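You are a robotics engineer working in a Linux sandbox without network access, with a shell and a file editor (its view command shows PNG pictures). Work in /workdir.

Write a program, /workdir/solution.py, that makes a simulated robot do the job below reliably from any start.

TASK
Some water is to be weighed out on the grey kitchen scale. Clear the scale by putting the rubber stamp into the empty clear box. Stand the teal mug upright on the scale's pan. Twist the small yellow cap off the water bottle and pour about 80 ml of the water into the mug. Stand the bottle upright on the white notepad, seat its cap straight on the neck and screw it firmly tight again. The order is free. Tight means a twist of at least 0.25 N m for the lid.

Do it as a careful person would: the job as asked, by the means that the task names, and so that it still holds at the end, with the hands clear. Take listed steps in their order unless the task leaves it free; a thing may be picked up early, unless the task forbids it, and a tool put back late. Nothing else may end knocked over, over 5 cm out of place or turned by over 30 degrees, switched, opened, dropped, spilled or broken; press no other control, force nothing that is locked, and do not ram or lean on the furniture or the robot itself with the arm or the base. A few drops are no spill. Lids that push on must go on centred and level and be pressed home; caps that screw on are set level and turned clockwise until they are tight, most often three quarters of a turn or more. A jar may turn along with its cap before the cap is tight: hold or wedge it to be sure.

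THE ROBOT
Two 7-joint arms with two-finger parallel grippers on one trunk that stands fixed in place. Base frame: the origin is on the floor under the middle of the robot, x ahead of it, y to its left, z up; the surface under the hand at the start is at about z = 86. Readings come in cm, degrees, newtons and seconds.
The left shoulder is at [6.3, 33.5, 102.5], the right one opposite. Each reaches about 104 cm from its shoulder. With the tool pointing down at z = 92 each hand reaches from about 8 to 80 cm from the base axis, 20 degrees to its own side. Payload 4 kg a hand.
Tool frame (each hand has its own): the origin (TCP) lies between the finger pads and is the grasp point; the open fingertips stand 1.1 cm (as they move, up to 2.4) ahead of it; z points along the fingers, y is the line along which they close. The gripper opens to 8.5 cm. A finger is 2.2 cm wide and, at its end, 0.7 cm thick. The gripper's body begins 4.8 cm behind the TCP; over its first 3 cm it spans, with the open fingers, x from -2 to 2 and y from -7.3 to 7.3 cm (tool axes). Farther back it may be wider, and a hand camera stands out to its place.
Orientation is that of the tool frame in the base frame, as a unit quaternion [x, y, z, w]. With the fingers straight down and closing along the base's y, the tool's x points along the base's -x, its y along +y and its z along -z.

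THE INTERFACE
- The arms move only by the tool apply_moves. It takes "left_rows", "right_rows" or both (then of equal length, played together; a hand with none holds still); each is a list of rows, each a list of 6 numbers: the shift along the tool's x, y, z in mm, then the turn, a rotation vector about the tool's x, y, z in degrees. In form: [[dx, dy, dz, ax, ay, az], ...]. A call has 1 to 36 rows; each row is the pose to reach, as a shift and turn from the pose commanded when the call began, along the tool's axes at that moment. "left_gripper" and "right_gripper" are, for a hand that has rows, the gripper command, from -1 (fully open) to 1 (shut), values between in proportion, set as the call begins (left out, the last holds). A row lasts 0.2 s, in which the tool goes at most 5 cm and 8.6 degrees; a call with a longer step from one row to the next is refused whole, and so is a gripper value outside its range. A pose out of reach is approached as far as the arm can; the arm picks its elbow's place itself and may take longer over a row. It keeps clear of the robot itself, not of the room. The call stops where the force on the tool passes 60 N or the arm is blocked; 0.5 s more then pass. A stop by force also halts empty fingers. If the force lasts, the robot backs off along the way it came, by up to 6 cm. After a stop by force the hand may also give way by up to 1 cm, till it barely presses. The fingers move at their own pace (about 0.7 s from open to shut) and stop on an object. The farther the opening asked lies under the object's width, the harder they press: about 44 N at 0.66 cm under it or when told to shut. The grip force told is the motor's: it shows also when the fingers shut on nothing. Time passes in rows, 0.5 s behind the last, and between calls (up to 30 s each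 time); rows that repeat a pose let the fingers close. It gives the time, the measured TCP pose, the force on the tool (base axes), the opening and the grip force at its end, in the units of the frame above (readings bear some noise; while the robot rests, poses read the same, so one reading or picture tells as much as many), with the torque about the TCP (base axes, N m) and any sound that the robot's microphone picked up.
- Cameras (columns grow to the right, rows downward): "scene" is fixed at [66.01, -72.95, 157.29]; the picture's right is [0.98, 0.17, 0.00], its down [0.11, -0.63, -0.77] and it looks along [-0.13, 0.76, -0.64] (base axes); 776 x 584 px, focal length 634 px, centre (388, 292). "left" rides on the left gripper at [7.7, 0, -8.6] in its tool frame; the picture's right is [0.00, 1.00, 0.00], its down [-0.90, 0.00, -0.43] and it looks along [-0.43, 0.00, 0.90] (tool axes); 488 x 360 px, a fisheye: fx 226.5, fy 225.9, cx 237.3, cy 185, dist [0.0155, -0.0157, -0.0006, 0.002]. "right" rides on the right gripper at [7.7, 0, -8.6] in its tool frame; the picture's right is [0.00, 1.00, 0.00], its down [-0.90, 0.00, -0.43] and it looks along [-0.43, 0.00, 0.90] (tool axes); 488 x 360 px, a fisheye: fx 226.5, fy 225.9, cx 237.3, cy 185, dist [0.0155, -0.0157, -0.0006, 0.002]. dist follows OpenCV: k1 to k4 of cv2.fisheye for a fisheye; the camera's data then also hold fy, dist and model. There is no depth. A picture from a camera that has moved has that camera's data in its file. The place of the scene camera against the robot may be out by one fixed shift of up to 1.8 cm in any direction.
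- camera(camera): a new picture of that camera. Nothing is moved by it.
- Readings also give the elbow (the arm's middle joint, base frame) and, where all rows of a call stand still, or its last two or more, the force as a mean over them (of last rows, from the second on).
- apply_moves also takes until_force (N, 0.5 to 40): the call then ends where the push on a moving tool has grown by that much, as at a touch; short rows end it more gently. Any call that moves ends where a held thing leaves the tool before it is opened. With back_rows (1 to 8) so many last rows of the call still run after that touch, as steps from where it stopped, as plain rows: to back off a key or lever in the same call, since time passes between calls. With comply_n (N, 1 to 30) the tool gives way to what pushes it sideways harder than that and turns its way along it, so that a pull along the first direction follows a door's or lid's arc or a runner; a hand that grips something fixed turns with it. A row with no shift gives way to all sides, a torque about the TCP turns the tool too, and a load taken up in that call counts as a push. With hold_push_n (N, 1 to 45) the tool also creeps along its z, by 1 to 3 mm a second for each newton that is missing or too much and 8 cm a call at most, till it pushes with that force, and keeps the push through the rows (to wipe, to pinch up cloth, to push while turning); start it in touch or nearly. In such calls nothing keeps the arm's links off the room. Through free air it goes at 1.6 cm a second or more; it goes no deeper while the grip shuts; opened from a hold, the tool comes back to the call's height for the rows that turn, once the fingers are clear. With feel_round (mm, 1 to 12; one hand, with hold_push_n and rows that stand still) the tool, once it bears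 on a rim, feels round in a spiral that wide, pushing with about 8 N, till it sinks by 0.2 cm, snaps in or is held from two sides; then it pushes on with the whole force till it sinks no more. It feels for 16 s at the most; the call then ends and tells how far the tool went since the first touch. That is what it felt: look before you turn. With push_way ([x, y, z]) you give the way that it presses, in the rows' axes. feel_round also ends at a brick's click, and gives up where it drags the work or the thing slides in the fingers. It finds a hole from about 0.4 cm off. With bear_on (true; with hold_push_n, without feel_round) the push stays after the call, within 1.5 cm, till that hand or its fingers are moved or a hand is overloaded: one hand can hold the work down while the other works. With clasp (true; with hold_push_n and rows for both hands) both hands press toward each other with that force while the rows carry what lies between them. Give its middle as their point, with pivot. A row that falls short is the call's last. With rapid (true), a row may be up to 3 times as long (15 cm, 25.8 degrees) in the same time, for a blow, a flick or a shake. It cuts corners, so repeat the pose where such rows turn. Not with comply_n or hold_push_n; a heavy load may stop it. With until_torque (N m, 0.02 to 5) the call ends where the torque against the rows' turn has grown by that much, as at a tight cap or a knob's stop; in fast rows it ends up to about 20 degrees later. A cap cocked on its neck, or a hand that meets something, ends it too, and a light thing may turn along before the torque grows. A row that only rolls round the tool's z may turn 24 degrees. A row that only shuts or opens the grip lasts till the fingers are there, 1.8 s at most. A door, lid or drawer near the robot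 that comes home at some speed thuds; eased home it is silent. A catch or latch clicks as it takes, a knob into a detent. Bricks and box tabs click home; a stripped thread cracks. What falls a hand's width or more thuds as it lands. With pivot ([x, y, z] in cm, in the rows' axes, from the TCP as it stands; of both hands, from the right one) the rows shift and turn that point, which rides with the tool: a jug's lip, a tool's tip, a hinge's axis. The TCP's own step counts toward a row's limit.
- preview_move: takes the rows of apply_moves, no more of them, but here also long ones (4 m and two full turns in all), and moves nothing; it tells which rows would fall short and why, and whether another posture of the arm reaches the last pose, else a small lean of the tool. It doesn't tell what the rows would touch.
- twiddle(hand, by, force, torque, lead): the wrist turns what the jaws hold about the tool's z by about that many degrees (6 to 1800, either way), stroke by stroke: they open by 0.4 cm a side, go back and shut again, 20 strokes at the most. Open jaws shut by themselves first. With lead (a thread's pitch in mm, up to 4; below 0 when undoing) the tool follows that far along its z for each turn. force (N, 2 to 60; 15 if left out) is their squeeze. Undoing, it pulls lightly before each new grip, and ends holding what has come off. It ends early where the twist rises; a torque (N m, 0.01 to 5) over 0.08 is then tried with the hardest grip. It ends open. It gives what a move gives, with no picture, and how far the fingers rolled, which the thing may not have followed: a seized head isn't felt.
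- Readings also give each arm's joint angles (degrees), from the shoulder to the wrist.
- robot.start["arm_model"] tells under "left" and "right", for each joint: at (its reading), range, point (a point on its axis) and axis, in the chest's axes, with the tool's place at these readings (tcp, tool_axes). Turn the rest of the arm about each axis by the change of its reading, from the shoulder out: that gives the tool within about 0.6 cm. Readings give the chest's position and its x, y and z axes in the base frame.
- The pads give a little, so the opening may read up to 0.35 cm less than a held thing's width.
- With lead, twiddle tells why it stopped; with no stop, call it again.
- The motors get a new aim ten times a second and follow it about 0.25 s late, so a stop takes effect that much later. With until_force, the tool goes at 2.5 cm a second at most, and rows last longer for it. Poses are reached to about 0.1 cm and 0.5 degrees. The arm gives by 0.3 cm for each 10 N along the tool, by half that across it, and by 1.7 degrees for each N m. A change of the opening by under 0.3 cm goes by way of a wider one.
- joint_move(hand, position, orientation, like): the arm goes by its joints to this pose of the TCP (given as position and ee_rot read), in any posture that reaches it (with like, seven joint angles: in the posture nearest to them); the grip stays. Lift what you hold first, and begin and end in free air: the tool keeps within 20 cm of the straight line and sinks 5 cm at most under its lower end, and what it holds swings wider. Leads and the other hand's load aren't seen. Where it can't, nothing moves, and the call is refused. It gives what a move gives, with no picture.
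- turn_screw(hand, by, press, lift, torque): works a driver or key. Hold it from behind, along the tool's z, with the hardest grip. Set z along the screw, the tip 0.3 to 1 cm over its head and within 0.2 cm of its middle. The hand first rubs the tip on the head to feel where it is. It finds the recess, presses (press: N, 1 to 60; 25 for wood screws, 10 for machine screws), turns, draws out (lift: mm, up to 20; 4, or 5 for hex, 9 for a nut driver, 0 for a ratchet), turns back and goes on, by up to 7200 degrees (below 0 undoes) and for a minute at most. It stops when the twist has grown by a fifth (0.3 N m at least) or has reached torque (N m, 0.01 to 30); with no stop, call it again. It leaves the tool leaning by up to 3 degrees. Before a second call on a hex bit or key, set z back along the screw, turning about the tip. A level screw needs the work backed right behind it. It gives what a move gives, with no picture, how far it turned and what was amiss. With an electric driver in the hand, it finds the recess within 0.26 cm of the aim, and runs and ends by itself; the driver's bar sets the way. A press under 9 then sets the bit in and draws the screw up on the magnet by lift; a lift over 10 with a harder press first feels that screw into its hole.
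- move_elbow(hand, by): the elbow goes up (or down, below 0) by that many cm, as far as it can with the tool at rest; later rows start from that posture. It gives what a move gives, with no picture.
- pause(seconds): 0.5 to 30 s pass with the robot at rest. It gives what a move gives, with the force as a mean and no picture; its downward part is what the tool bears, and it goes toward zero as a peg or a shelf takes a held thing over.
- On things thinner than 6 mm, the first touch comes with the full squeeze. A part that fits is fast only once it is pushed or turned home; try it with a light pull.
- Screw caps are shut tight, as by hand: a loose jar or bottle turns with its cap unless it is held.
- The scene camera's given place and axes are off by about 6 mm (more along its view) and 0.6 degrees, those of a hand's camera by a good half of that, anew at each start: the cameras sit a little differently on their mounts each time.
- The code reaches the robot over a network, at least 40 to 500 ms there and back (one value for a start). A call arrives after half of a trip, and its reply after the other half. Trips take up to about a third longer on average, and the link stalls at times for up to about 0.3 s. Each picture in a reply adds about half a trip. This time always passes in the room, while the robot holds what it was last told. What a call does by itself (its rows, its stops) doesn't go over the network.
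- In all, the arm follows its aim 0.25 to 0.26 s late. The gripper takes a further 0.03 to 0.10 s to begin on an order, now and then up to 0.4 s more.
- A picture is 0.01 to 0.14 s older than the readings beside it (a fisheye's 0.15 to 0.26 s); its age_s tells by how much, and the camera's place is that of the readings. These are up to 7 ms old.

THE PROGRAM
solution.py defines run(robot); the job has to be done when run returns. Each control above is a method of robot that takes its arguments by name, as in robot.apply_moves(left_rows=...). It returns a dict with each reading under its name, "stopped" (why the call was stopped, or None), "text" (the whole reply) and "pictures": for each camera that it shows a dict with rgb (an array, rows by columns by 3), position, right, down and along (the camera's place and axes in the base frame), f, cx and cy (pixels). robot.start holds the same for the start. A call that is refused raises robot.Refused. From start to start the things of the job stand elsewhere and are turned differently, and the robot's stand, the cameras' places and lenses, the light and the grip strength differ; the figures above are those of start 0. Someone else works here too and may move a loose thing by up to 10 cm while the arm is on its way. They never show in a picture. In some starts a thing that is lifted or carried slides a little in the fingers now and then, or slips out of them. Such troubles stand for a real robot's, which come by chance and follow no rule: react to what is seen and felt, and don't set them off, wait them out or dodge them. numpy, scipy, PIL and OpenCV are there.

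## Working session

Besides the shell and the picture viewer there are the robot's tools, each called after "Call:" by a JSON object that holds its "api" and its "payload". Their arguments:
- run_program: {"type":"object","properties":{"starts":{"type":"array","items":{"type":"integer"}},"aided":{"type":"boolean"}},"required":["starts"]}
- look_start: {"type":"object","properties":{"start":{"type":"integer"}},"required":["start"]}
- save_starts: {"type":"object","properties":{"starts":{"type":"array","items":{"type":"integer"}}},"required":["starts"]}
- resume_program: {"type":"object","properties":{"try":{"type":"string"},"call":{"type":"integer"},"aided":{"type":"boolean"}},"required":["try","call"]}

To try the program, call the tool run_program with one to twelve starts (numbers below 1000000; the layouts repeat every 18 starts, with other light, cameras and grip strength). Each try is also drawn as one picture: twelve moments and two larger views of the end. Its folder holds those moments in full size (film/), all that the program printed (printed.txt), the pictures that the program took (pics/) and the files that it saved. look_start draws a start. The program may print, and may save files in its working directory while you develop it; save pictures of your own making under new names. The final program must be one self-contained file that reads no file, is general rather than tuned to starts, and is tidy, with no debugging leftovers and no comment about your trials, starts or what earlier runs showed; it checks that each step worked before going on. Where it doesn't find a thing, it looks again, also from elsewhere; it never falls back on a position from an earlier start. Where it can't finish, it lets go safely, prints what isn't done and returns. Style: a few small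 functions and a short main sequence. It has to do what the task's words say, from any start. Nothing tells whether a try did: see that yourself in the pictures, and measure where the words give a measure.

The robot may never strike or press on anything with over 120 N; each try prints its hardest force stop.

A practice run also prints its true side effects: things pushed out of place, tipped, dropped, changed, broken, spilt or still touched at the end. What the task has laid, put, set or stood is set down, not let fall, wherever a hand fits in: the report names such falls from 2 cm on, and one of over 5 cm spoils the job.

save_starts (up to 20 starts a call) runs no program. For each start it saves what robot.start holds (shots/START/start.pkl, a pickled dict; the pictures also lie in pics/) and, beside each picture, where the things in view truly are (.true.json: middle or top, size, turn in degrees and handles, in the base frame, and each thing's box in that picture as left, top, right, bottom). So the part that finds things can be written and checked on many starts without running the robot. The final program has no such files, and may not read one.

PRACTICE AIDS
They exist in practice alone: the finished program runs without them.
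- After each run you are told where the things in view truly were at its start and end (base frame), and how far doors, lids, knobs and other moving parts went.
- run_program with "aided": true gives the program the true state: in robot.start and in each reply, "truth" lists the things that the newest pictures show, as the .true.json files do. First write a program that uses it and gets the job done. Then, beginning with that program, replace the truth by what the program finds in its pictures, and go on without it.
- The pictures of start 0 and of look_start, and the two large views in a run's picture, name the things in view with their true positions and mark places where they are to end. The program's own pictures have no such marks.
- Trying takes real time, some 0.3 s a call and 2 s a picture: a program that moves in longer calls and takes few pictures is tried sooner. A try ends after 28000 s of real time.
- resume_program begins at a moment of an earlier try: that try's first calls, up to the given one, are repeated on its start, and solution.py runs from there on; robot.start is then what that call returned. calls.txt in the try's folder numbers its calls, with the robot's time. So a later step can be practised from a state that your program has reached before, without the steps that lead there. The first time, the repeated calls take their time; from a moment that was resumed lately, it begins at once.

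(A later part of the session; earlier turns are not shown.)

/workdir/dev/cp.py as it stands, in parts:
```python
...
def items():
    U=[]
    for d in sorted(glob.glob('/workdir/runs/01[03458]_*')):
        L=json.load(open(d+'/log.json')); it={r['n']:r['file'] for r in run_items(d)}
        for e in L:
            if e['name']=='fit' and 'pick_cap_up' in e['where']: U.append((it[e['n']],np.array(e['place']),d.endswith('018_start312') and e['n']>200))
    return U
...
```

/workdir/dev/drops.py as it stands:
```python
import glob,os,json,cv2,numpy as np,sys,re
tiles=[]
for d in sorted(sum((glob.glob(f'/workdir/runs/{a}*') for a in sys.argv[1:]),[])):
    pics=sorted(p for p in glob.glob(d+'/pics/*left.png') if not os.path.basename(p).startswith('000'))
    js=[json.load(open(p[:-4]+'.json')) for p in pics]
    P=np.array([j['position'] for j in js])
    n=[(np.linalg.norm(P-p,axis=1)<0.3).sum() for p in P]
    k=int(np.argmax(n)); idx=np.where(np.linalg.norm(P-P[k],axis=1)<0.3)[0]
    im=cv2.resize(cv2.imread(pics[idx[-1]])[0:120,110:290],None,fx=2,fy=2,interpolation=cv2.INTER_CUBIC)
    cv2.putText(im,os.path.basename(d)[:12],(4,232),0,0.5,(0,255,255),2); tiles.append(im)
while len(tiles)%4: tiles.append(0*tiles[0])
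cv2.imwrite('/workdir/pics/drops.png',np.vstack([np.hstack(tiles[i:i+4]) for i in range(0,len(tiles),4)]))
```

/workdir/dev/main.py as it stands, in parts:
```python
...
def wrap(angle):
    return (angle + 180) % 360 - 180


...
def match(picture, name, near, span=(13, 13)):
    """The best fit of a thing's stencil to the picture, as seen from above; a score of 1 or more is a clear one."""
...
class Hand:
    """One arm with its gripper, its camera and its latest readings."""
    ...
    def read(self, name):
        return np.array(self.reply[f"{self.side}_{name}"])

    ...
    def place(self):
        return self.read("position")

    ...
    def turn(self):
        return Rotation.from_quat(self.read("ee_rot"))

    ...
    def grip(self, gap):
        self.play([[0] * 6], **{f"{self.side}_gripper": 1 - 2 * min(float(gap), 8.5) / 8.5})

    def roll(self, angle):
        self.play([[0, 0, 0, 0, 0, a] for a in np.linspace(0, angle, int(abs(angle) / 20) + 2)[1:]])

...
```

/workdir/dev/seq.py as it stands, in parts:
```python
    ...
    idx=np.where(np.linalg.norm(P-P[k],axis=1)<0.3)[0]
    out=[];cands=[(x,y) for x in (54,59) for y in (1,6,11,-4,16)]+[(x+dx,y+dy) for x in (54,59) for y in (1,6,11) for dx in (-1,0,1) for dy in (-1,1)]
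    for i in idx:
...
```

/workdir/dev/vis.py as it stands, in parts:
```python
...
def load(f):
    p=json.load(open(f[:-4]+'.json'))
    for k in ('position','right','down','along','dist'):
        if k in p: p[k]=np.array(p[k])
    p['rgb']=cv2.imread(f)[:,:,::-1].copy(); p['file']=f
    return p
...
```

Call:
{"api": "run_program", "payload": {"starts": [347,348,349,350,351,352,353,354,355,356,357,358]}}

```text
start 347: the program ran to its end; ended at 364 s after 247 calls; force stops 0; side effects: none; picture: runs/040_start347/film.png
truly, at the start (base frame, cm): rubber stamp middle [62.1, 11.5, 91.7], turned 128.0 degrees; plastic box middle [87.3, -2.3, 89.3], turned -94.0 degrees; mug middle [45.8, 30.9, 90.7], turned 4.0 degrees; kitchen scale pan top [55.8, 6.0, 87.8], turned -90.0 degrees; water bottle middle [45.3, -29.6, 96.6], turned -127.0 degrees; notepad middle [52.9, -14.4, 86.4], turned -89.0 degrees; lid middle [45.3, -29.6, 107.0], turned -127.0 degrees; kitchen scale tare button middle [45.4, 0.5, 87.9], slid to -0.0 (shut 0.0, open 0.2); kitchen scale middle [54.0, 6.0, 86.9], turned -90.0 degrees; ink pad middle [59.0, 64.0, 86.6], turned -94.0 degrees
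truly, at the end (base frame, cm): rubber stamp middle [87.3, -1.9, 90.3], turned 126.0 degrees; plastic box middle [87.3, -2.3, 89.3], turned -94.0 degrees; mug middle [57.3, 5.6, 92.5], turned -19.0 degrees; kitchen scale pan top [55.8, 6.0, 87.8], turned -90.0 degrees; water bottle middle [52.8, -14.9, 97.4], turned -136.0 degrees; notepad middle [52.9, -14.4, 86.4], turned -89.0 degrees; lid middle [52.8, -14.9, 107.8], turned 49.0 degrees
truly, parts that move: kitchen scale tare button slides from 0 (shut) to 2 (open) mm: -0 at the start, -0 to -0 on the way, -0 at the end; print key slides from 0 (shut) to 2 (open) mm: -0 at the start, -0 to -0 on the way, -0 at the end; label printer switch turns from -10 (shut) to 10 (open) degrees: -10 at the start, -10 to -10 on the way, -10 at the end; label printer lid turns from 0 (shut) to 105 (open) degrees: -0 at the start, -0 to -0 on the way, -0 at the end; spray trigger turns from 0 (shut) to 17 (open) degrees: -0 at the start, -0 to -0 on the way, -0 at the end; top drawer cabinet drawer slides from 0 (shut) to 395 (open) mm: 0 at the start, 0 to 0 on the way, 0 at the end
poured 79 g into the mug of 300 g
cap turned by 274 degrees: the twist at the wrist rose to the torque asked for
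Done.

start 348: the program ran to its end; ended at 367 s after 250 calls; force stops 0; side effects: none; picture: runs/040_start348/film.png
truly, at the start (base frame, cm): rubber stamp middle [66.4, 9.1, 91.7], turned -4.0 degrees; plastic box middle [86.5, -15.8, 89.3], turned -138.0 degrees; mug middle [78.4, 26.7, 90.7], turned -55.0 degrees; kitchen scale pan top [65.8, 6.0, 87.8], turned -90.0 degrees; water bottle middle [49.6, -35.5, 96.6], turned -131.0 degrees; notepad middle [47.2, -12.7, 86.4], turned -90.0 degrees; lid middle [49.6, -35.5, 107.0], turned -131.0 degrees; kitchen scale tare button middle [55.4, 0.5, 87.9], slid to -0.0 (shut 0.0, open 0.2)
truly, at the end (base frame, cm): rubber stamp middle [86.7, -16.6, 90.3], turned -13.0 degrees; plastic box middle [86.5, -15.8, 89.3], turned -138.0 degrees; mug middle [66.3, 4.0, 92.5], turned -73.0 degrees; kitchen scale pan top [65.8, 6.0, 87.8], turned -90.0 degrees; water bottle middle [46.9, -12.7, 97.4], turned -135.0 degrees; notepad middle [47.2, -12.7, 86.4], turned -90.0 degrees; lid middle [46.9, -12.7, 107.8], turned 46.0 degrees
truly, parts that move: kitchen scale tare button slides from 0 (shut) to 2 (open) mm: -0 at the start, -0 to -0 on the way, -0 at the end; print key slides from 0 (shut) to 2 (open) mm: -0 at the start, -0 to -0 on the way, -0 at the end; spray trigger turns from 0 (shut) to 17 (open) degrees: -0 at the start, -0 to -0 on the way, -0 at the end; label printer switch turns from -10 (shut) to 10 (open) degrees: -10 at the start, -10 to -10 on the way, -10 at the end; label printer lid turns from 0 (shut) to 105 (open) degrees: -0 at the start, -0 to -0 on the way, -0 at the end
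poured 83 g into the mug of 300 g
cap turned by 264 degrees: the twist at the wrist rose to the torque asked for
Done.

start 349: the program ran to its end; ended at 373 s after 242 calls; force stops 0; side effects: none; picture: runs/040_start349/film.png
truly, at the start (base frame, cm): rubber stamp middle [66.3, -1.8, 91.7], turned -17.0 degrees; plastic box middle [78.6, -7.6, 89.3], turned -1.0 degrees; mug middle [68.8, 17.3, 90.7], turned -88.0 degrees; kitchen scale pan top [60.8, 1.0, 87.8], turned -90.0 degrees; water bottle middle [53.0, -40.5, 96.6], turned 119.0 degrees; notepad middle [46.2, -21.5, 86.4], turned -56.0 degrees; lid middle [53.0, -40.5, 107.0], turned 119.0 degrees; kitchen scale tare button middle [50.4, -4.5, 87.9], slid to -0.0 (shut 0.0, open 0.2); kitchen scale middle [59.0, 1.0, 86.9], turned -90.0 degrees
truly, at the end (base frame, cm): rubber stamp middle [78.4, -6.6, 90.3], turned -17.0 degrees; plastic box middle [78.6, -7.6, 89.3], turned -1.0 degrees; mug middle [61.2, 0.1, 92.5], turned -79.0 degrees; kitchen scale pan top [60.8, 1.0, 87.8], turned -90.0 degrees; water bottle middle [46.3, -21.7, 97.4], turned 134.0 degrees; notepad middle [46.2, -21.5, 86.4], turned -56.0 degrees; lid middle [46.3, -21.7, 107.8], turned -46.0 degrees; kitchen scale tare button middle [50.4, -4.5, 87.9], slid to -0.0 (shut 0.0, open 0.2)
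truly, parts that move: kitchen scale tare button slides from 0 (shut) to 2 (open) mm: -0 at the start, -0 to -0 on the way, -0 at the end; print key slides from 0 (shut) to 2 (open) mm: -0 at the start, -0 to -0 on the way, -0 at the end; spray trigger turns from 0 (shut) to 17 (open) degrees: -0 at the start, -0 to -0 on the way, -0 at the end; label printer switch turns from -10 (shut) to 10 (open) degrees: -10 at the start, -10 to -10 on the way, -10 at the end; label printer lid turns from 0 (shut) to 105 (open) degrees: -0 at the start, -0 to -0 on the way, -0 at the end
poured 78 g into the mug of 300 g
cap turned by 264 degrees: the twist at the wrist rose to the torque asked for
Done.

start 350: the program ran to its end; ended at 593 s after 313 calls; force stops 0; side effects: none; picture: runs/040_start350/film.png
truly, at the start (base frame, cm): rubber stamp middle [48.6, 6.9, 91.7], turned 2.0 degrees; plastic box middle [77.7, -8.5, 89.3], turned -19.0 degrees; mug middle [53.6, 34.6, 90.7], turned -34.0 degrees; kitchen scale pan top [55.8, 1.0, 87.8], turned -90.0 degrees; water bottle middle [68.3, -29.0, 96.6], turned 7.0 degrees; notepad middle [43.8, -18.2, 86.4], turned 84.0 degrees; kitchen scale tare button middle [45.4, -4.5, 87.9], slid to -0.0 (shut 0.0, open 0.2); kitchen scale middle [54.0, 1.0, 86.9], turned -90.0 degrees; lid middle [68.3, -29.0, 107.0], turned 7.0 degrees
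truly, at the end (base frame, cm): rubber stamp middle [78.0, -8.1, 90.3], turned 1.0 degrees; plastic box middle [77.7, -8.5, 89.3], turned -19.0 degrees; mug middle [56.1, -4.1, 92.5], turned -82.0 degrees; kitchen scale pan top [55.6, -2.3, 87.8], turned -91.0 degrees; water bottle middle [44.0, -18.4, 97.4], turned 42.0 degrees; notepad middle [43.8, -18.2, 86.4], turned 84.0 degrees; lid middle [44.0, -18.4, 107.8], turned -147.0 degrees; kitchen scale tare button middle [45.1, -7.7, 87.9], slid to -0.0 (shut 0.0, open 0.2)
truly, parts that move: kitchen scale tare button slides from 0 (shut) to 2 (open) mm: -0 at the start, -0 to -0 on the way, -0 at the end; spray trigger turns from 0 (shut) to 17 (open) degrees: -0 at the start, -0 to -0 on the way, -0 at the end; print key slides from 0 (shut) to 2 (open) mm: -0 at the start, -0 to -0 on the way, -0 at the end; label printer switch turns from -10 (shut) to 10 (open) degrees: -10 at the start, -10 to -10 on the way, -10 at the end; stapler arm turns from 0 (shut) to 9 (open) degrees: -0 at the start, -0 to -0 on the way, -0 at the end
stand the mug on the scale: the mug is not where it should be
fetch the bottle: the load slipped in the right hand
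poured 79 g into the mug of 300 g
cap turned by 264 degrees: the twist at the wrist rose to the torque asked for
stand the bottle on the notepad: joint_move was refused: it found no way there; nothing moved
Done.

start 351: the program ran to its end; ended at 387 s after 247 calls; force stops 0; side effects: none; picture: runs/040_start351/film.png
truly, at the start (base frame, cm): rubber stamp middle [55.9, 3.8, 91.7], turned -29.0 degrees; plastic box middle [87.1, -7.6, 89.3], turned -173.0 degrees; mug middle [54.9, 33.2, 90.7], turned -108.0 degrees; kitchen scale pan top [60.8, 6.0, 87.8], turned -90.0 degrees; water bottle middle [72.0, -15.8, 96.6], turned 83.0 degrees; notepad middle [42.3, -17.5, 86.4], turned 36.0 degrees; kitchen scale tare button middle [50.4, 0.5, 87.9], slid to -0.0 (shut 0.0, open 0.2); lid middle [72.0, -15.8, 107.0], turned 83.0 degrees; kitchen scale middle [59.0, 6.0, 86.9], turned -90.0 degrees
truly, at the end (base frame, cm): rubber stamp middle [87.1, -7.8, 90.3], turned -25.0 degrees; plastic box middle [87.1, -7.6, 89.3], turned -173.0 degrees; mug middle [60.6, 4.2, 92.5], turned -86.0 degrees; kitchen scale pan top [60.8, 6.0, 87.8], turned -90.0 degrees; water bottle middle [43.2, -18.0, 97.4], turned 104.0 degrees; notepad middle [42.3, -17.5, 86.4], turned 36.0 degrees; lid middle [43.2, -18.0, 107.8], turned -76.0 degrees
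truly, parts that move: kitchen scale tare button slides from 0 (shut) to 2 (open) mm: -0 at the start, -0 to -0 on the way, -0 at the end; spray trigger turns from 0 (shut) to 17 (open) degrees: -0 at the start, -0 to -0 on the way, -0 at the end; label printer switch turns from -10 (shut) to 10 (open) degrees: -10 at the start, -10 to -10 on the way, -10 at the end; print key slides from 0 (shut) to 2 (open) mm: -0 at the start, -0 to -0 on the way, -0 at the end
poured 75 g into the mug of 300 g
cap turned by 274 degrees: the twist at the wrist rose to the torque asked for
Done.

start 352: the program ran to its end; ended at 416 s after 266 calls; force stops 0; side effects: none; picture: runs/040_start352/film.png
truly, at the start (base frame, cm): rubber stamp middle [59.3, 10.0, 91.7], turned -5.0 degrees; plastic box middle [91.3, -0.7, 89.3], turned -156.0 degrees; mug middle [67.1, 30.4, 90.7], turned -12.0 degrees; kitchen scale pan top [65.8, 6.0, 87.8], turned -90.0 degrees; water bottle middle [85.0, -23.5, 96.6], turned 95.0 degrees; notepad middle [45.9, -34.0, 86.4], turned -12.0 degrees; kitchen scale tare button middle [55.4, 0.5, 87.9], slid to -0.0 (shut 0.0, open 0.2)
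truly, at the end (base frame, cm): rubber stamp middle [91.8, -0.3, 90.3], turned -3.0 degrees; plastic box middle [91.3, -0.7, 89.3], turned -156.0 degrees; mug middle [68.2, 5.6, 92.5], turned -24.0 degrees; kitchen scale pan top [65.8, 6.0, 87.8], turned -90.0 degrees; water bottle middle [46.3, -34.8, 97.4], turned 134.0 degrees; notepad middle [45.9, -34.0, 86.4], turned -12.0 degrees; lid middle [46.3, -34.8, 107.8], turned -29.0 degrees
truly, parts that move: kitchen scale tare button slides from 0 (shut) to 2 (open) mm: -0 at the start, -0 to -0 on the way, -0 at the end; print key slides from 0 (shut) to 2 (open) mm: -0 at the start, -0 to -0 on the way, -0 at the end; label printer switch turns from -10 (shut) to 10 (open) degrees: -10 at the start, -10 to -10 on the way, -10 at the end; spray trigger turns from 0 (shut) to 17 (open) degrees: -0 at the start, -0 to -0 on the way, -0 at the end; label printer lid turns from 0 (shut) to 105 (open) degrees: -0 at the start, -0 to -0 on the way, -0 at the end; top drawer cabinet drawer slides from 0 (shut) to 395 (open) mm: 0 at the start, 0 to 0 on the way, 0 at the end
poured 76 g into the mug of 300 g
cap turned by 259 degrees: the twist at the wrist rose to the torque asked for
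stand the bottle on the notepad: the load slipped in the right hand
stand the bottle on the notepad: the load slipped in the right hand
Done.

start 353: the program ran to its end; ended at 359 s after 244 calls; force stops 0; side effects: none; picture: runs/040_start353/film.png
truly, at the start (base frame, cm): rubber stamp middle [61.9, 4.9, 91.7], turned 96.0 degrees; plastic box middle [80.4, -13.9, 89.3], turned -34.0 degrees; mug middle [30.3, 30.2, 90.7], turned -147.0 degrees; kitchen scale pan top [55.8, 6.0, 87.8], turned -90.0 degrees; water bottle middle [39.9, -34.3, 96.6], turned 9.0 degrees; notepad middle [37.4, -17.2, 86.4], turned 74.0 degrees; lid middle [39.9, -34.3, 107.0], turned 9.0 degrees; kitchen scale tare button middle [45.4, 0.5, 87.9], slid to -0.0 (shut 0.0, open 0.2); kitchen scale middle [54.0, 6.0, 86.9], turned -90.0 degrees
truly, at the end (base frame, cm): rubber stamp middle [80.7, -14.6, 90.3], turned 91.0 degrees; plastic box middle [80.4, -13.9, 89.3], turned -34.0 degrees; mug middle [54.5, 7.5, 92.5], turned 126.0 degrees; kitchen scale pan top [55.8, 6.0, 87.8], turned -90.0 degrees; water bottle middle [38.4, -17.7, 97.4], turned 14.0 degrees; notepad middle [37.4, -17.2, 86.4], turned 74.0 degrees; lid middle [38.4, -17.7, 107.8], turned -170.0 degrees
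truly, parts that move: kitchen scale tare button slides from 0 (shut) to 2 (open) mm: -0 at the start, -0 to -0 on the way, -0 at the end; print key slides from 0 (shut) to 2 (open) mm: -0 at the start, -0 to -0 on the way, -0 at the end; spray trigger turns from 0 (shut) to 17 (open) degrees: -0 at the start, -0 to -0 on the way, -0 at the end; top drawer cabinet drawer slides from 0 (shut) to 395 (open) mm: 0 at the start, 0 to 0 on the way, 0 at the end
poured 81 g into the mug of 300 g
cap turned by 251 degrees: the twist at the wrist rose to the torque asked for
Done.

start 354: the program ran to its end; ended at 486 s after 251 calls; force stops 0; side effects: none; picture: runs/040_start354/film.png
truly, at the start (base frame, cm): rubber stamp middle [65.4, 17.1, 91.7], turned 42.0 degrees; plastic box middle [88.7, -1.8, 89.3], turned -82.0 degrees; mug middle [56.1, 36.4, 90.7], turned 160.0 degrees; kitchen scale pan top [60.8, 11.0, 87.8], turned -90.0 degrees; water bottle middle [54.8, -28.3, 96.6], turned -52.0 degrees; notepad middle [61.2, -8.8, 86.4], turned 104.0 degrees; lid middle [54.8, -28.3, 107.0], turned -52.0 degrees; kitchen scale tare button middle [50.4, 5.5, 87.9], slid to -0.0 (shut 0.0, open 0.2); kitchen scale middle [59.0, 11.0, 86.9], turned -90.0 degrees
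truly, at the end (base frame, cm): rubber stamp middle [88.0, -1.6, 90.3], turned 34.0 degrees; plastic box middle [88.7, -1.8, 89.3], turned -82.0 degrees; mug middle [59.4, 12.3, 92.5], turned 132.0 degrees; kitchen scale pan top [60.8, 11.0, 87.8], turned -90.0 degrees; water bottle middle [62.1, -9.1, 97.4], turned -47.0 degrees; notepad middle [61.2, -8.8, 86.4], turned 104.0 degrees; lid middle [62.1, -9.1, 107.8], turned 128.0 degrees
truly, parts that move: kitchen scale tare button slides from 0 (shut) to 2 (open) mm: -0 at the start, -0 to -0 on the way, -0 at the end; print key slides from 0 (shut) to 2 (open) mm: -0 at the start, -0 to -0 on the way, -0 at the end; label printer switch turns from -10 (shut) to 10 (open) degrees: -10 at the start, -10 to -10 on the way, -10 at the end; spray trigger turns from 0 (shut) to 17 (open) degrees: -0 at the start, -0 to -0 on the way, -0 at the end
poured 81 g into the mug of 300 g
cap turned by 249 degrees: the twist at the wrist rose to the torque asked for
Done.

start 355: the program ran to its end; ended at 400 s after 249 calls; force stops 0; side effects: none; picture: runs/040_start355/film.png
truly, at the start (base frame, cm): rubber stamp middle [61.9, -1.2, 91.7], turned -105.0 degrees; plastic box middle [73.6, -26.6, 89.3], turned -60.0 degrees; mug middle [43.1, 40.5, 90.7], turned -127.0 degrees; kitchen scale pan top [55.8, 1.0, 87.8], turned -90.0 degrees; water bottle middle [44.7, -34.5, 96.6], turned -154.0 degrees; notepad middle [46.9, -18.8, 86.4], turned 105.0 degrees; lid middle [44.7, -34.5, 107.0], turned -154.0 degrees; kitchen scale tare button middle [45.4, -4.5, 87.9], slid to -0.0 (shut 0.0, open 0.2); kitchen scale middle [54.0, 1.0, 86.9], turned -90.0 degrees
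truly, at the end (base frame, cm): rubber stamp middle [74.0, -26.0, 90.3], turned -114.0 degrees; plastic box middle [73.6, -26.6, 89.3], turned -60.0 degrees; mug middle [55.3, 3.0, 92.5], turned 123.0 degrees; kitchen scale pan top [55.8, 1.0, 87.8], turned -90.0 degrees; water bottle middle [47.3, -18.6, 97.4], turned -165.0 degrees; notepad middle [46.9, -18.8, 86.4], turned 105.0 degrees; lid middle [47.3, -18.6, 107.8], turned 18.0 degrees; kitchen scale tare button middle [45.4, -4.5, 87.9], slid to -0.0 (shut 0.0, open 0.2)
truly, parts that move: kitchen scale tare button slides from 0 (shut) to 2 (open) mm: -0 at the start, -0 to -0 on the way, -0 at the end; print key slides from 0 (shut) to 2 (open) mm: -0 at the start, -0 to -0 on the way, -0 at the end; spray trigger turns from 0 (shut) to 17 (open) degrees: -0 at the start, -0 to -0 on the way, -0 at the end; stapler arm turns from 0 (shut) to 9 (open) degrees: -0 at the start, -0 to -0 on the way, -0 at the end; label printer switch turns from -10 (shut) to 10 (open) degrees: -10 at the start, -10 to -10 on the way, -10 at the end
poured 75 g into the mug of 300 g
cap turned by 273 degrees: the twist at the wrist rose to the torque asked for
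stand the bottle on the notepad: the load slipped in the right hand
Done.

start 356: the program ran to its end; ended at 419 s after 244 calls; force stops 0; side effects: none; picture: runs/040_start356/film.png
truly, at the start (base frame, cm): rubber stamp middle [49.2, -1.6, 91.7], turned -60.0 degrees; plastic box middle [71.3, -21.6, 89.3], turned 18.0 degrees; mug middle [71.7, 33.6, 90.7], turned -35.0 degrees; kitchen scale pan top [55.8, 1.0, 87.8], turned -90.0 degrees; water bottle middle [44.6, -37.3, 96.6], turned 178.0 degrees; notepad middle [38.5, -20.8, 86.4], turned -74.0 degrees; lid middle [44.6, -37.3, 107.0], turned 178.0 degrees; kitchen scale tare button middle [45.4, -4.5, 87.9], slid to -0.0 (shut 0.0, open 0.2); kitchen scale middle [54.0, 1.0, 86.9], turned -90.0 degrees
truly, at the end (base frame, cm): rubber stamp middle [71.3, -21.3, 90.3], turned -61.0 degrees; plastic box middle [71.3, -21.6, 89.3], turned 18.0 degrees; mug middle [56.2, -0.1, 92.5], turned -71.0 degrees; kitchen scale pan top [55.8, 1.0, 87.8], turned -90.0 degrees; water bottle middle [38.1, -20.5, 97.4], turned 177.0 degrees; notepad middle [38.5, -20.8, 86.4], turned -74.0 degrees; lid middle [38.1, -20.5, 107.8], turned -1.0 degrees; kitchen scale tare button middle [45.4, -4.5, 87.9], slid to -0.0 (shut 0.0, open 0.2)
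truly, parts that move: kitchen scale tare button slides from 0 (shut) to 2 (open) mm: -0 at the start, -0 to -0 on the way, -0 at the end; spray trigger turns from 0 (shut) to 17 (open) degrees: -0 at the start, -0 to -0 on the way, -0 at the end; label printer switch turns from -10 (shut) to 10 (open) degrees: -10 at the start, -10 to -10 on the way, -10 at the end; print key slides from 0 (shut) to 2 (open) mm: -0 at the start, -0 to -0 on the way, -0 at the end; label printer lid turns from 0 (shut) to 105 (open) degrees: -0 at the start, -0 to -0 on the way, -0 at the end
poured 81 g into the mug of 300 g
cap turned by 274 degrees: the twist at the wrist rose to the torque asked for
Done.

start 357: the program ran to its end; ended at 422 s after 255 calls; force stops 0; side effects: none; picture: runs/040_start357/film.png
truly, at the start (base frame, cm): rubber stamp middle [58.1, -0.1, 91.7], turned 149.0 degrees; plastic box middle [89.3, -6.7, 89.3], turned 156.0 degrees; mug middle [73.1, 21.8, 90.7], turned 85.0 degrees; kitchen scale pan top [60.8, 1.0, 87.8], turned -90.0 degrees; water bottle middle [76.0, -34.7, 96.6], turned 176.0 degrees; notepad middle [59.2, -27.8, 86.4], turned -176.0 degrees; kitchen scale tare button middle [50.4, -4.5, 87.9], slid to -0.0 (shut 0.0, open 0.2); kitchen scale middle [59.0, 1.0, 86.9], turned -90.0 degrees
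truly, at the end (base frame, cm): rubber stamp middle [87.8, -7.1, 90.3], turned 157.0 degrees; plastic box middle [89.3, -6.7, 89.3], turned 156.0 degrees; mug middle [61.7, 2.4, 92.5], turned 60.0 degrees; kitchen scale pan top [60.8, 1.0, 87.8], turned -90.0 degrees; water bottle middle [59.5, -27.6, 97.4], turned -144.0 degrees; notepad middle [59.2, -27.8, 86.4], turned -176.0 degrees; lid middle [59.5, -27.6, 107.8], turned 30.0 degrees; kitchen scale tare button middle [50.4, -4.5, 87.9], slid to -0.0 (shut 0.0, open 0.2)
truly, parts that move: kitchen scale tare button slides from 0 (shut) to 2 (open) mm: -0 at the start, -0 to -0 on the way, -0 at the end; spray trigger turns from 0 (shut) to 17 (open) degrees: -0 at the start, -0 to -0 on the way, -0 at the end; label printer lid turns from 0 (shut) to 105 (open) degrees: -0 at the start, -0 to -0 on the way, -0 at the end; print key slides from 0 (shut) to 2 (open) mm: -0 at the start, -0 to -0 on the way, -0 at the end; label printer switch turns from -10 (shut) to 10 (open) degrees: -10 at the start, -10 to -10 on the way, -10 at the end; top drawer cabinet drawer slides from 0 (shut) to 395 (open) mm: 0 at the start, 0 to 0 on the way, 0 at the end
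poured 79 g into the mug of 300 g
cap turned by 264 degrees: the twist at the wrist rose to the torque asked for
Done.

start 358: the program ran to its end; ended at 418 s after 249 calls; force stops 0; side effects: none; picture: runs/040_start358/film.png
truly, at the start (base frame, cm): rubber stamp middle [59.6, 6.7, 91.7], turned 62.0 degrees; plastic box middle [88.5, -5.3, 89.3], turned -138.0 degrees; mug middle [38.4, 45.4, 90.7], turned -3.0 degrees; kitchen scale pan top [55.8, 6.0, 87.8], turned -90.0 degrees; water bottle middle [72.0, -18.3, 96.6], turned 77.0 degrees; notepad middle [47.3, -19.8, 86.4], turned 44.0 degrees; kitchen scale tare button middle [45.4, 0.5, 87.9], slid to -0.0 (shut 0.0, open 0.2); kitchen scale middle [54.0, 6.0, 86.9], turned -90.0 degrees; lid middle [72.0, -18.3, 107.0], turned 77.0 degrees
truly, at the end (base frame, cm): rubber stamp middle [88.7, -4.9, 90.3], turned 63.0 degrees; plastic box middle [88.5, -5.3, 89.3], turned -138.0 degrees; mug middle [56.8, 5.4, 92.5], turned -56.0 degrees; kitchen scale pan top [55.8, 6.0, 87.8], turned -90.0 degrees; water bottle middle [48.6, -20.5, 97.4], turned 105.0 degrees; notepad middle [47.3, -19.8, 86.4], turned 44.0 degrees; lid middle [48.6, -20.5, 107.8], turned -78.0 degrees
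truly, parts that move: kitchen scale tare button slides from 0 (shut) to 2 (open) mm: -0 at the start, -0 to -0 on the way, -0 at the end; print key slides from 0 (shut) to 2 (open) mm: -0 at the start, -0 to -0 on the way, -0 at the end; label printer switch turns from -10 (shut) to 10 (open) degrees: -10 at the start, -10 to -10 on the way, -10 at the end; spray trigger turns from 0 (shut) to 17 (open) degrees: -0 at the start, -0 to -0 on the way, -0 at the end; stapler arm turns from 0 (shut) to 9 (open) degrees: -0 at the start, -0 to -0 on the way, -0 at the end; top drawer cabinet drawer slides from 0 (shut) to 395 (open) mm: 0 at the start, 0 to 0 on the way, 0 at the end
poured 79 g into the mug of 300 g
cap turned by 274 degrees: the twist at the wrist rose to the torque asked for
Done.
```

```bash
cd /workdir && sed -i 's/for x in (54,59) for y in (1,6,11,-4,16)/for x in (54,59,64) for y in (1,6,11,-2.3,-4,16)/' dev/seq.py && python3 dev/seq.py 040; python3 dev/drops.py 040; python3 - <<'E'
import glob,os,json,cv2,numpy as np,sys
sys.path.insert(0,'dev')
import main as M
tiles=[]
for p in sorted(glob.glob('runs/040_start350/pics/*.png')):
    if 'scene' in p: continue
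    j=json.load(open(p[:-4]+'.json'))
    pic={k:(np.array(v) if isinstance(v,list) else v) for k,v in j.items()}
    pic['rgb']=cv2.imread(p)[...,::-1]
    if int(os.path.basename(p)[:3])>200: break
    m=M.match(pic,'scale',np.array([54,0,86.]))
    print(os.path.basename(p)[:5],round(float(m.score),1),np.round(m.place[:2],1),end=' | ')
E
```

```text
040_start347: 300x20 302 310 320 332 344 354 360 366 371 374 371 372 377 379 379
040_start348: 300x21 301 311 322 336 344 353 360 366 371 372 370 374 377 378 381 383
040_start349: 300x19 301 306 317 329 343 353 359 363 366 371 375 377 380 378
040_start350: 300x21 301 311 326 338 349 357 363 362 363 368 373 375 376 378 379 379
040_start351: 300x20 301 311 322 335 346 354 360 365 370 374 375 377 379 375
040_start352: 300x20 303 313 323 336 345 354 363 368 369 373 378 379 376
040_start353: 300x19 301 308 320 333 342 351 357 361 368 373 369 372 378 381 381
040_start354: 300x21 307 318 330 341 350 359 368 372 369 369 370 373 377 379 381
040_start355: 300x20 304 312 322 335 346 354 359 362 369 374 376 378 379 375
040_start356: 300x20 302 310 323 334 345 354 361 366 367 369 375 379 381
040_start357: 300x22 303 315 327 338 345 355 364 370 371 372 373 375 380 379
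040_start358: 300x19 301 306 316 329 342 349 354 364 371 375 372 375 379 379
000_l 0.7 [54.  1.] | 000_r 0.6 [54.  1.] | 005_l 1.3 [54.4  1. ] | 009_l 1.2 [54.  1.] | 011_l 0.9 [54.  1.] | 013_l 0.7 [54.  1.] | 024_r 1.8 [53.6  0.7] | 029_l 0.1 [ 65.2 -13.3] | 034_l 1.3 [54.  1.] | 035_l 1.3 [54.  1.] | 038_l 1.3 [54.  1.] | 042_l 1.3 [54.  1.] | 043_l 1.3 [54.  1.] | 045_l 0.2 [41.8  3.2] | 047_l 0.2 [53.6 12.6] | 058_r 1.0 [53.6 -2.4] | 060_r 1.2 [53.6 -2.4] | 068_l 1.1 [54.  -2.4] | 069_l 1.1 [54.  -2.4] | 072_l 0.9 [54.  -2.4] | 075_l 1.1 [54.  -2.4] | 076_l 1.1 [54.  -2.4] | 080_l 1.0 [53.6 -2.4] | 081_l 1.0 [53.6 -2.4] | 084_l 0.4 [50.2 -2.4] | 086_l 0.4 [53.6 -2.1] | 092_r 1.1 [53.6 -2.4] | 099_l 1.0 [54.  -2.4] | 101_l 1.0 [54.  -2.4] | 103_l 0.4 [53.6 -2.4] | 108_r 1.0 [53.6 -2.1] | 111_r 0.7 [54.  -2.4] | 113_r 1.0 [54.  -3.2] | 115_r 1.0 [54.  -2.8] | 117_r 1.0 [54.  -2.8] | 122_r 0.9 [54.  -2.8] | 129_l 0.4 [53.6 -2.4] | 152_r 0.2 [40.7  9.4] | 160_l 0.2 [55.  12.2] | 162_l 0.2 [41.8 -2.8] | 175_r 0.2 [40.7  8.8] | 177_l 0.8 [54.  -2.4] | 179_l 0.8 [54.  -2.4] | 180_l 0.8 [54.  -2.4] | 182_l 1.0 [54.  -2.4] | 183_l 1.0 [54.  -2.4] | 187_l 0.3 [53.6 -2.4] | 191_r 0.2 [40.7  9.4] | 197_l 0.3 [53.6 -2.4] | 199_l 0.3 [53.6 -2.4] | 
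```

View /workdir/runs/040_start350/film.png

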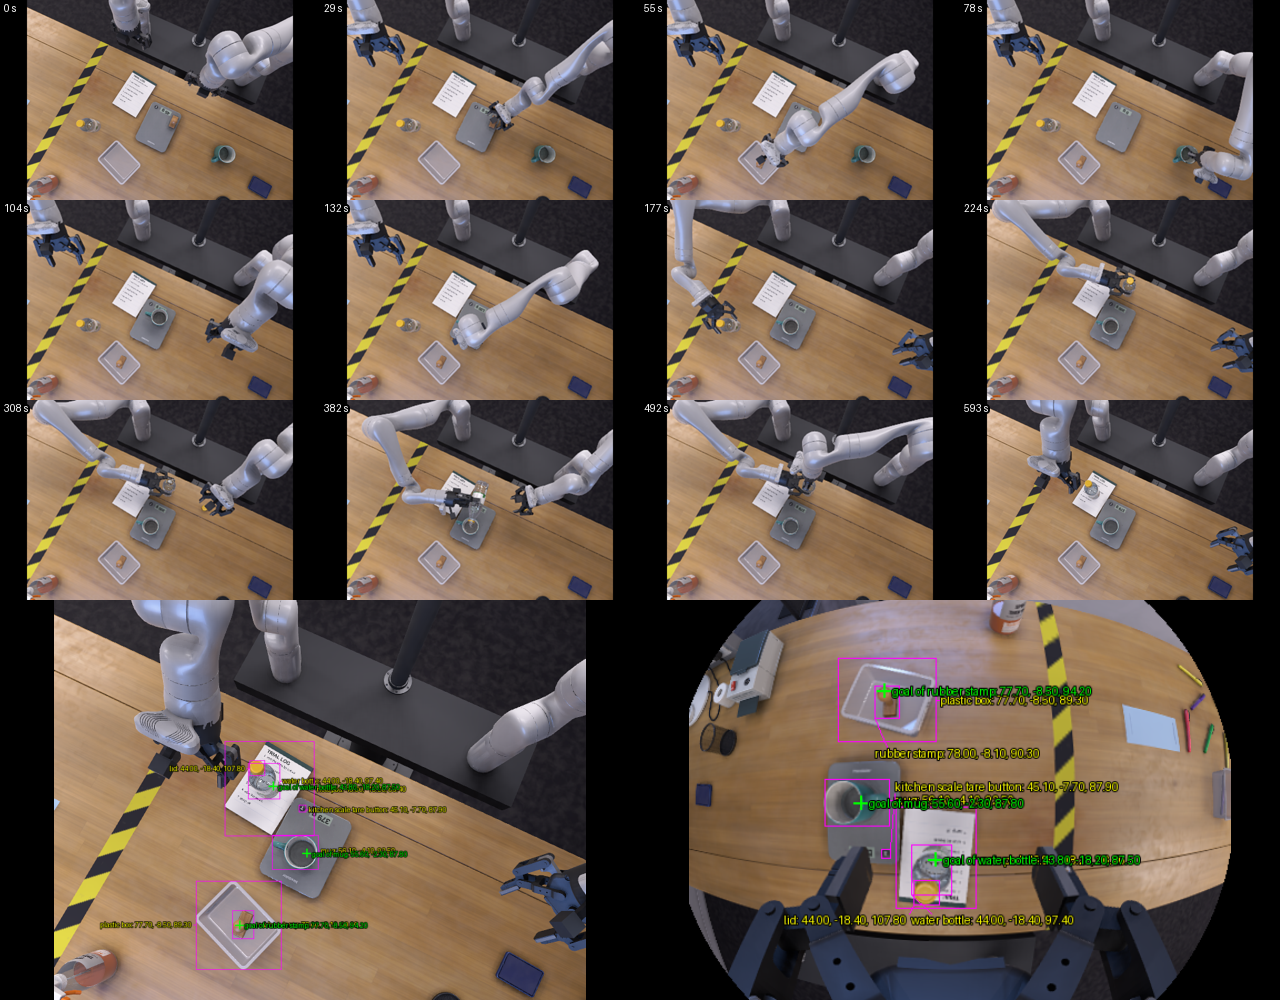

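```bash
cd /workdir && python3 - <<'E'
import cv2,numpy as np
ims=[]
for n in '047_left','058_right','060_right','069_left':
    im=cv2.imread(f'runs/040_start350/pics/{n}.png')
    if 'right' in n: im=cv2.resize(im[100:280,100:344],None,fx=2,fy=2,interpolation=cv2.INTER_CUBIC)
    cv2.putText(im,str(n),(4,18),0,0.6,(0,255,255),2); ims.append(im)
cv2.imwrite('pics/m350.png',np.vstack([np.hstack(ims[:2]),np.hstack(ims[2:])]))
E
sed -n '28,60p' runs/040_start350/calls.txt | awk '{printf "%s:%s:%s  ", $1,$2,substr($4,1,3)}'; echo; grep twiddle runs/040_start352/calls.txt
```

```text
28:61.8:joi  29:62.2:cam  30:64.3:app  31:66.5:app  32:66.9:cam  33:67.6:cam  34:69.6:app  35:70.0:cam  36:71.5:app  37:71.9:cam  38:75.1:app  39:76.8:app  40:78.4:app  41:80.6:app  42:82.7:app  43:84.8:app  44:86.8:app  45:87.3:cam  46:89.2:app  47:89.6:cam  48:91.7:app  49:93.0:app  50:94.9:app  51:96.4:app  52:98.3:app  53:98.8:cam  54:99.6:cam  55:101.2:app  56:103.5:joi  57:104.1:cam  58:106.7:joi  59:107.2:cam  60:108.2:cam  
104 183.7 s twiddle
218 352.9 s twiddle
```

View /workdir/pics/m350.png

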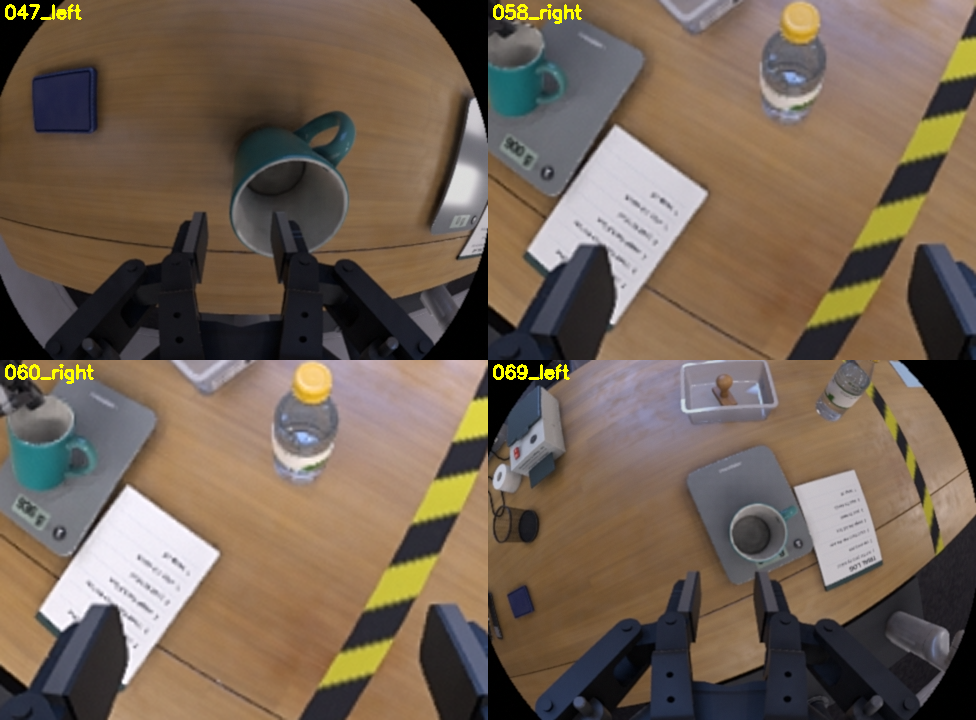

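View /workdir/pics/drops.png

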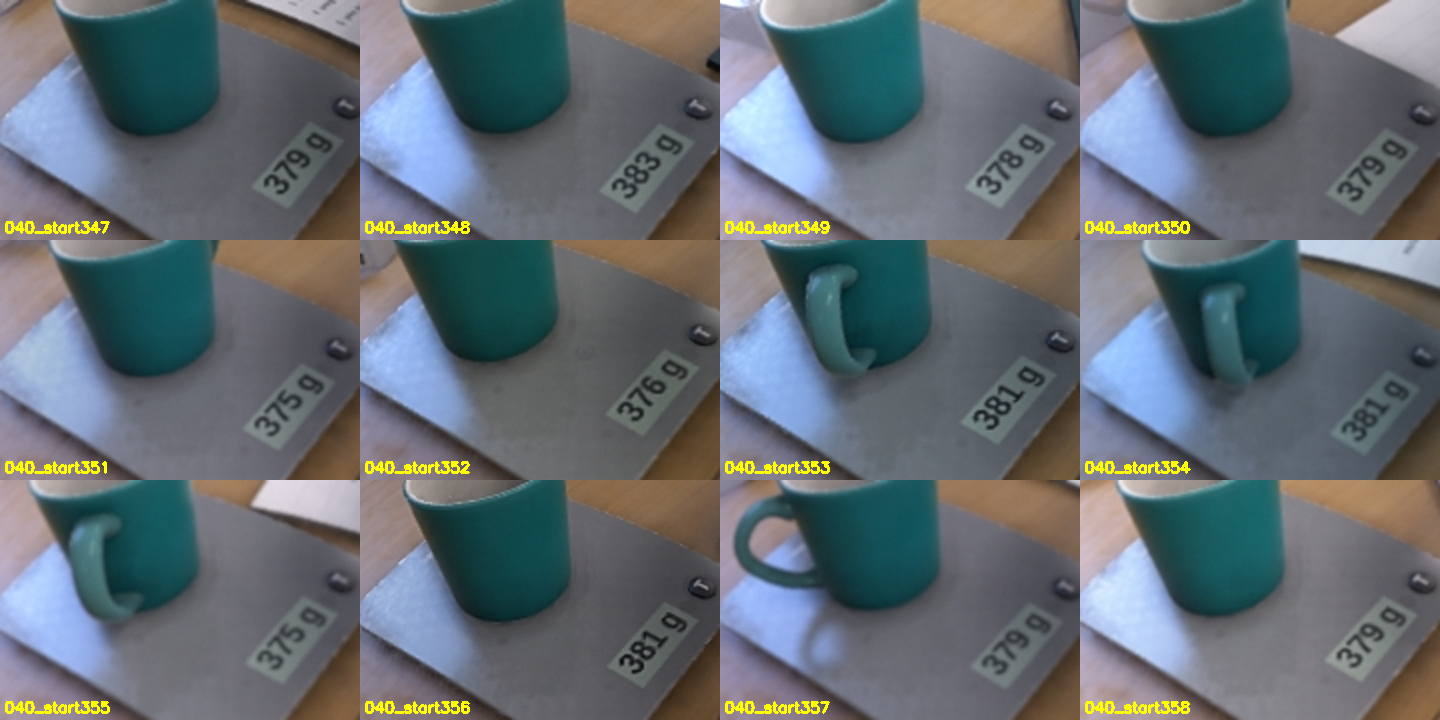

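```bash
cd /workdir && cat > dev/t_see.py <<'E'
def _run(robot):
    left = Hand(robot, "left")
    def tell():
        r = robot.camera(camera="scene")
        print(left.place, left.turn.as_euler("ZYX", degrees=True).round(), left.read("force"), left.read("torque"), left.read("finger_gap"), [(t["name"], t["centre"], t["tilt"], t["foot_top_z"]) for t in r["truth"] if t["name"] in ("mug", "kitchen scale")])
    tell()
E
cat dev/main.py dev/shim.py dev/t_see.py > solution.py
```

```text
(no output)
```

Call:
{"api": "resume_program", "payload": {"try": "040_start350", "call": 42, "aided": true}}

```text
start 350: the program ran to its end; ended at 84 s after 1 calls; force stops 0; side effects: mug is still touched; picture: runs/041_start350/film.png
truly, at the start (base frame, cm): rubber stamp middle [48.6, 6.9, 91.7], turned 2.0 degrees; plastic box middle [77.7, -8.5, 89.3], turned -19.0 degrees; mug middle [53.6, 34.6, 90.7], turned -34.0 degrees; kitchen scale pan top [55.8, 1.0, 87.8], turned -90.0 degrees; water bottle middle [68.3, -29.0, 96.6], turned 7.0 degrees; notepad middle [43.8, -18.2, 86.4], turned 84.0 degrees; kitchen scale tare button middle [45.4, -4.5, 87.9], slid to -0.0 (shut 0.0, open 0.2); kitchen scale middle [54.0, 1.0, 86.9], turned -90.0 degrees; lid middle [68.3, -29.0, 107.0], turned 7.0 degrees
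truly, at the end (base frame, cm): rubber stamp middle [78.0, -8.1, 90.3], turned 1.0 degrees; plastic box middle [77.7, -8.5, 89.3], turned -19.0 degrees; mug middle [54.6, 16.0, 92.2], turned -59.0 degrees; kitchen scale pan top [55.8, 1.0, 87.8], turned -90.0 degrees; water bottle middle [68.3, -29.0, 96.6], turned 7.0 degrees; notepad middle [43.8, -18.2, 86.4], turned 84.0 degrees; kitchen scale middle [54.0, 1.0, 86.9], turned -90.0 degrees; lid middle [68.3, -29.0, 107.0], turned 7.0 degrees; kitchen scale tare button middle [45.4, -4.5, 87.9], slid to -0.0 (shut 0.0, open 0.2); pen pot middle [74.5, 46.0, 90.9], turned -90.0 degrees; print key middle [88.2, 32.2, 94.6], slid to -0.0 (shut 0.0, open 0.2); label printer switch middle [88.2, 37.8, 95.0], turned to -10.0 degrees (shut -10.0, open 10.0); ink pad middle [59.0, 59.0, 86.6], turned -94.0 degrees; label printer middle [92.5, 35.0, 90.2], turned -90.0 degrees
truly, parts that move: kitchen scale tare button slides from 0 (shut) to 2 (open) mm: -0 at the start, -0 to -0 on the way, -0 at the end; spray trigger turns from 0 (shut) to 17 (open) degrees: -0 at the start, -0 to -0 on the way, -0 at the end; stapler arm turns from 0 (shut) to 9 (open) degrees: -0 at the start, -0 to -0 on the way, -0 at the end; print key slides from 0 (shut) to 2 (open) mm: -0 at the start, -0 to -0 on the way, -0 at the end; label printer switch turns from -10 (shut) to 10 (open) degrees: -10 at the start, -10 to -10 on the way, -10 at the end
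[54.92 20.82 98.41] [-17.  -0. 180.] [-0.6  0.1 -2.4] [ 0.13 -0.04  0.03] 0.62 [('mug', [54.6, 16.0, 92.3], 4, [87.0, 97.5]), ('kitchen scale', [54.0, 1.0, 86.9], 0, [86.0, 87.8])]
```

Call:
{"api": "resume_program", "payload": {"try": "040_start350", "call": 43, "aided": true}}

```text
start 350: the program ran to its end; ended at 86 s after 1 calls; force stops 0; side effects: mug is still touched; picture: runs/042_start350/film.png
truly, at the start (base frame, cm): rubber stamp middle [48.6, 6.9, 91.7], turned 2.0 degrees; plastic box middle [77.7, -8.5, 89.3], turned -19.0 degrees; mug middle [53.6, 34.6, 90.7], turned -34.0 degrees; kitchen scale pan top [55.8, 1.0, 87.8], turned -90.0 degrees; water bottle middle [68.3, -29.0, 96.6], turned 7.0 degrees; notepad middle [43.8, -18.2, 86.4], turned 84.0 degrees; kitchen scale tare button middle [45.4, -4.5, 87.9], slid to -0.0 (shut 0.0, open 0.2); kitchen scale middle [54.0, 1.0, 86.9], turned -90.0 degrees; lid middle [68.3, -29.0, 107.0], turned 7.0 degrees
truly, at the end (base frame, cm): rubber stamp middle [78.0, -8.1, 90.3], turned 1.0 degrees; plastic box middle [77.7, -8.5, 89.3], turned -19.0 degrees; mug middle [55.5, 7.5, 92.4], turned -68.0 degrees; kitchen scale pan top [55.6, -2.3, 87.8], turned -91.0 degrees; water bottle middle [68.3, -29.0, 96.6], turned 7.0 degrees; notepad middle [43.8, -18.2, 86.4], turned 84.0 degrees; kitchen scale middle [53.8, -2.3, 86.9], turned -91.0 degrees; kitchen scale tare button middle [45.2, -7.7, 87.9], slid to -0.0 (shut 0.0, open 0.2); lid middle [68.3, -29.0, 107.0], turned 7.0 degrees; print key middle [88.2, 32.2, 94.6], slid to -0.0 (shut 0.0, open 0.2); pen pot middle [74.5, 46.0, 90.9], turned -90.0 degrees; label printer switch middle [88.2, 37.8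, 95.0], turned to -10.0 degrees (shut -10.0, open 10.0); label printer middle [92.5, 35.0, 90.2], turned -90.0 degrees
truly, parts that move: kitchen scale tare button slides from 0 (shut) to 2 (open) mm: -0 at the start, -0 to -0 on the way, -0 at the end; print key slides from 0 (shut) to 2 (open) mm: -0 at the start, -0 to -0 on the way, -0 at the end; label printer switch turns from -10 (shut) to 10 (open) degrees: -10 at the start, -10 to -10 on the way, -10 at the end
[56.71 12.01 98.73] [ -25.    0. -180.] [-0.6  4.3  2.5] [ 0.23  0.02 -0.05] 0.62 [('mug', [55.5, 7.5, 92.4], 8, [86.8, 98.0]), ('kitchen scale', [53.8, -2.3, 86.9], 0, [86.0, 87.8])]
```

Call:
{"api": "resume_program", "payload": {"try": "040_start350", "call": 44, "aided": true}}

```text
start 350: the program ran to its end; ended at 88 s after 1 calls; force stops 0; side effects: mug is still touched; picture: runs/043_start350/film.png
truly, at the start (base frame, cm): rubber stamp middle [48.6, 6.9, 91.7], turned 2.0 degrees; plastic box middle [77.7, -8.5, 89.3], turned -19.0 degrees; mug middle [53.6, 34.6, 90.7], turned -34.0 degrees; kitchen scale pan top [55.8, 1.0, 87.8], turned -90.0 degrees; water bottle middle [68.3, -29.0, 96.6], turned 7.0 degrees; notepad middle [43.8, -18.2, 86.4], turned 84.0 degrees; kitchen scale tare button middle [45.4, -4.5, 87.9], slid to -0.0 (shut 0.0, open 0.2); kitchen scale middle [54.0, 1.0, 86.9], turned -90.0 degrees; lid middle [68.3, -29.0, 107.0], turned 7.0 degrees
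truly, at the end (base frame, cm): rubber stamp middle [78.0, -8.1, 90.3], turned 1.0 degrees; plastic box middle [77.7, -8.5, 89.3], turned -19.0 degrees; mug middle [53.9, -0.5, 93.0], turned -79.0 degrees; kitchen scale pan top [55.6, -2.3, 87.8], turned -91.0 degrees; water bottle middle [68.3, -29.0, 96.6], turned 7.0 degrees; notepad middle [43.8, -18.2, 86.4], turned 84.0 degrees; kitchen scale middle [53.8, -2.3, 86.9], turned -91.0 degrees; kitchen scale tare button middle [45.1, -7.7, 87.9], slid to -0.0 (shut 0.0, open 0.2); lid middle [68.3, -29.0, 107.0], turned 7.0 degrees; print key middle [88.2, 32.2, 94.6], slid to -0.0 (shut 0.0, open 0.2)
truly, parts that move: kitchen scale tare button slides from 0 (shut) to 2 (open) mm: -0 at the start, -0 to -0 on the way, -0 at the end; print key slides from 0 (shut) to 2 (open) mm: -0 at the start, -0 to -0 on the way, -0 at the end; label printer switch turns from -10 (shut) to 10 (open) degrees: -10 at the start, -10 to -10 on the way, -10 at the end
[57.84  4.22 99.39] [ -33.   -0. -180.] [0.6 1.3 2.9] [ 0.03  0.03 -0.03] 0.7 [('mug', [53.9, -0.5, 93.0], 31, [85.7, 100.3]), ('kitchen scale', [53.8, -2.3, 86.9], 0, [86.0, 87.8])]
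```

```bash
cd /workdir && cat > dev/t_tight.py <<'E'
def _run(robot):
    left = Hand(robot, "left")
    def tell(k):
        tq = robot.pause(seconds=1)["left_torque"]
        t = {t["name"]: t for c in ("scene", "right") for t in robot.camera(camera=c)["truth"]}
        print(k, tq[2], wrap(t["lid"]["yaw"] - t["water bottle"]["yaw"]), t["lid"]["centre"][2], t["water bottle"]["yaw"])
    tell("open")
    left.grip(0)
    for k in range(0, 21, 2):
        tell(k)
        left.roll(2)
E
cat dev/main.py dev/shim.py dev/t_tight.py > solution.py
```

```text
(no output)
```

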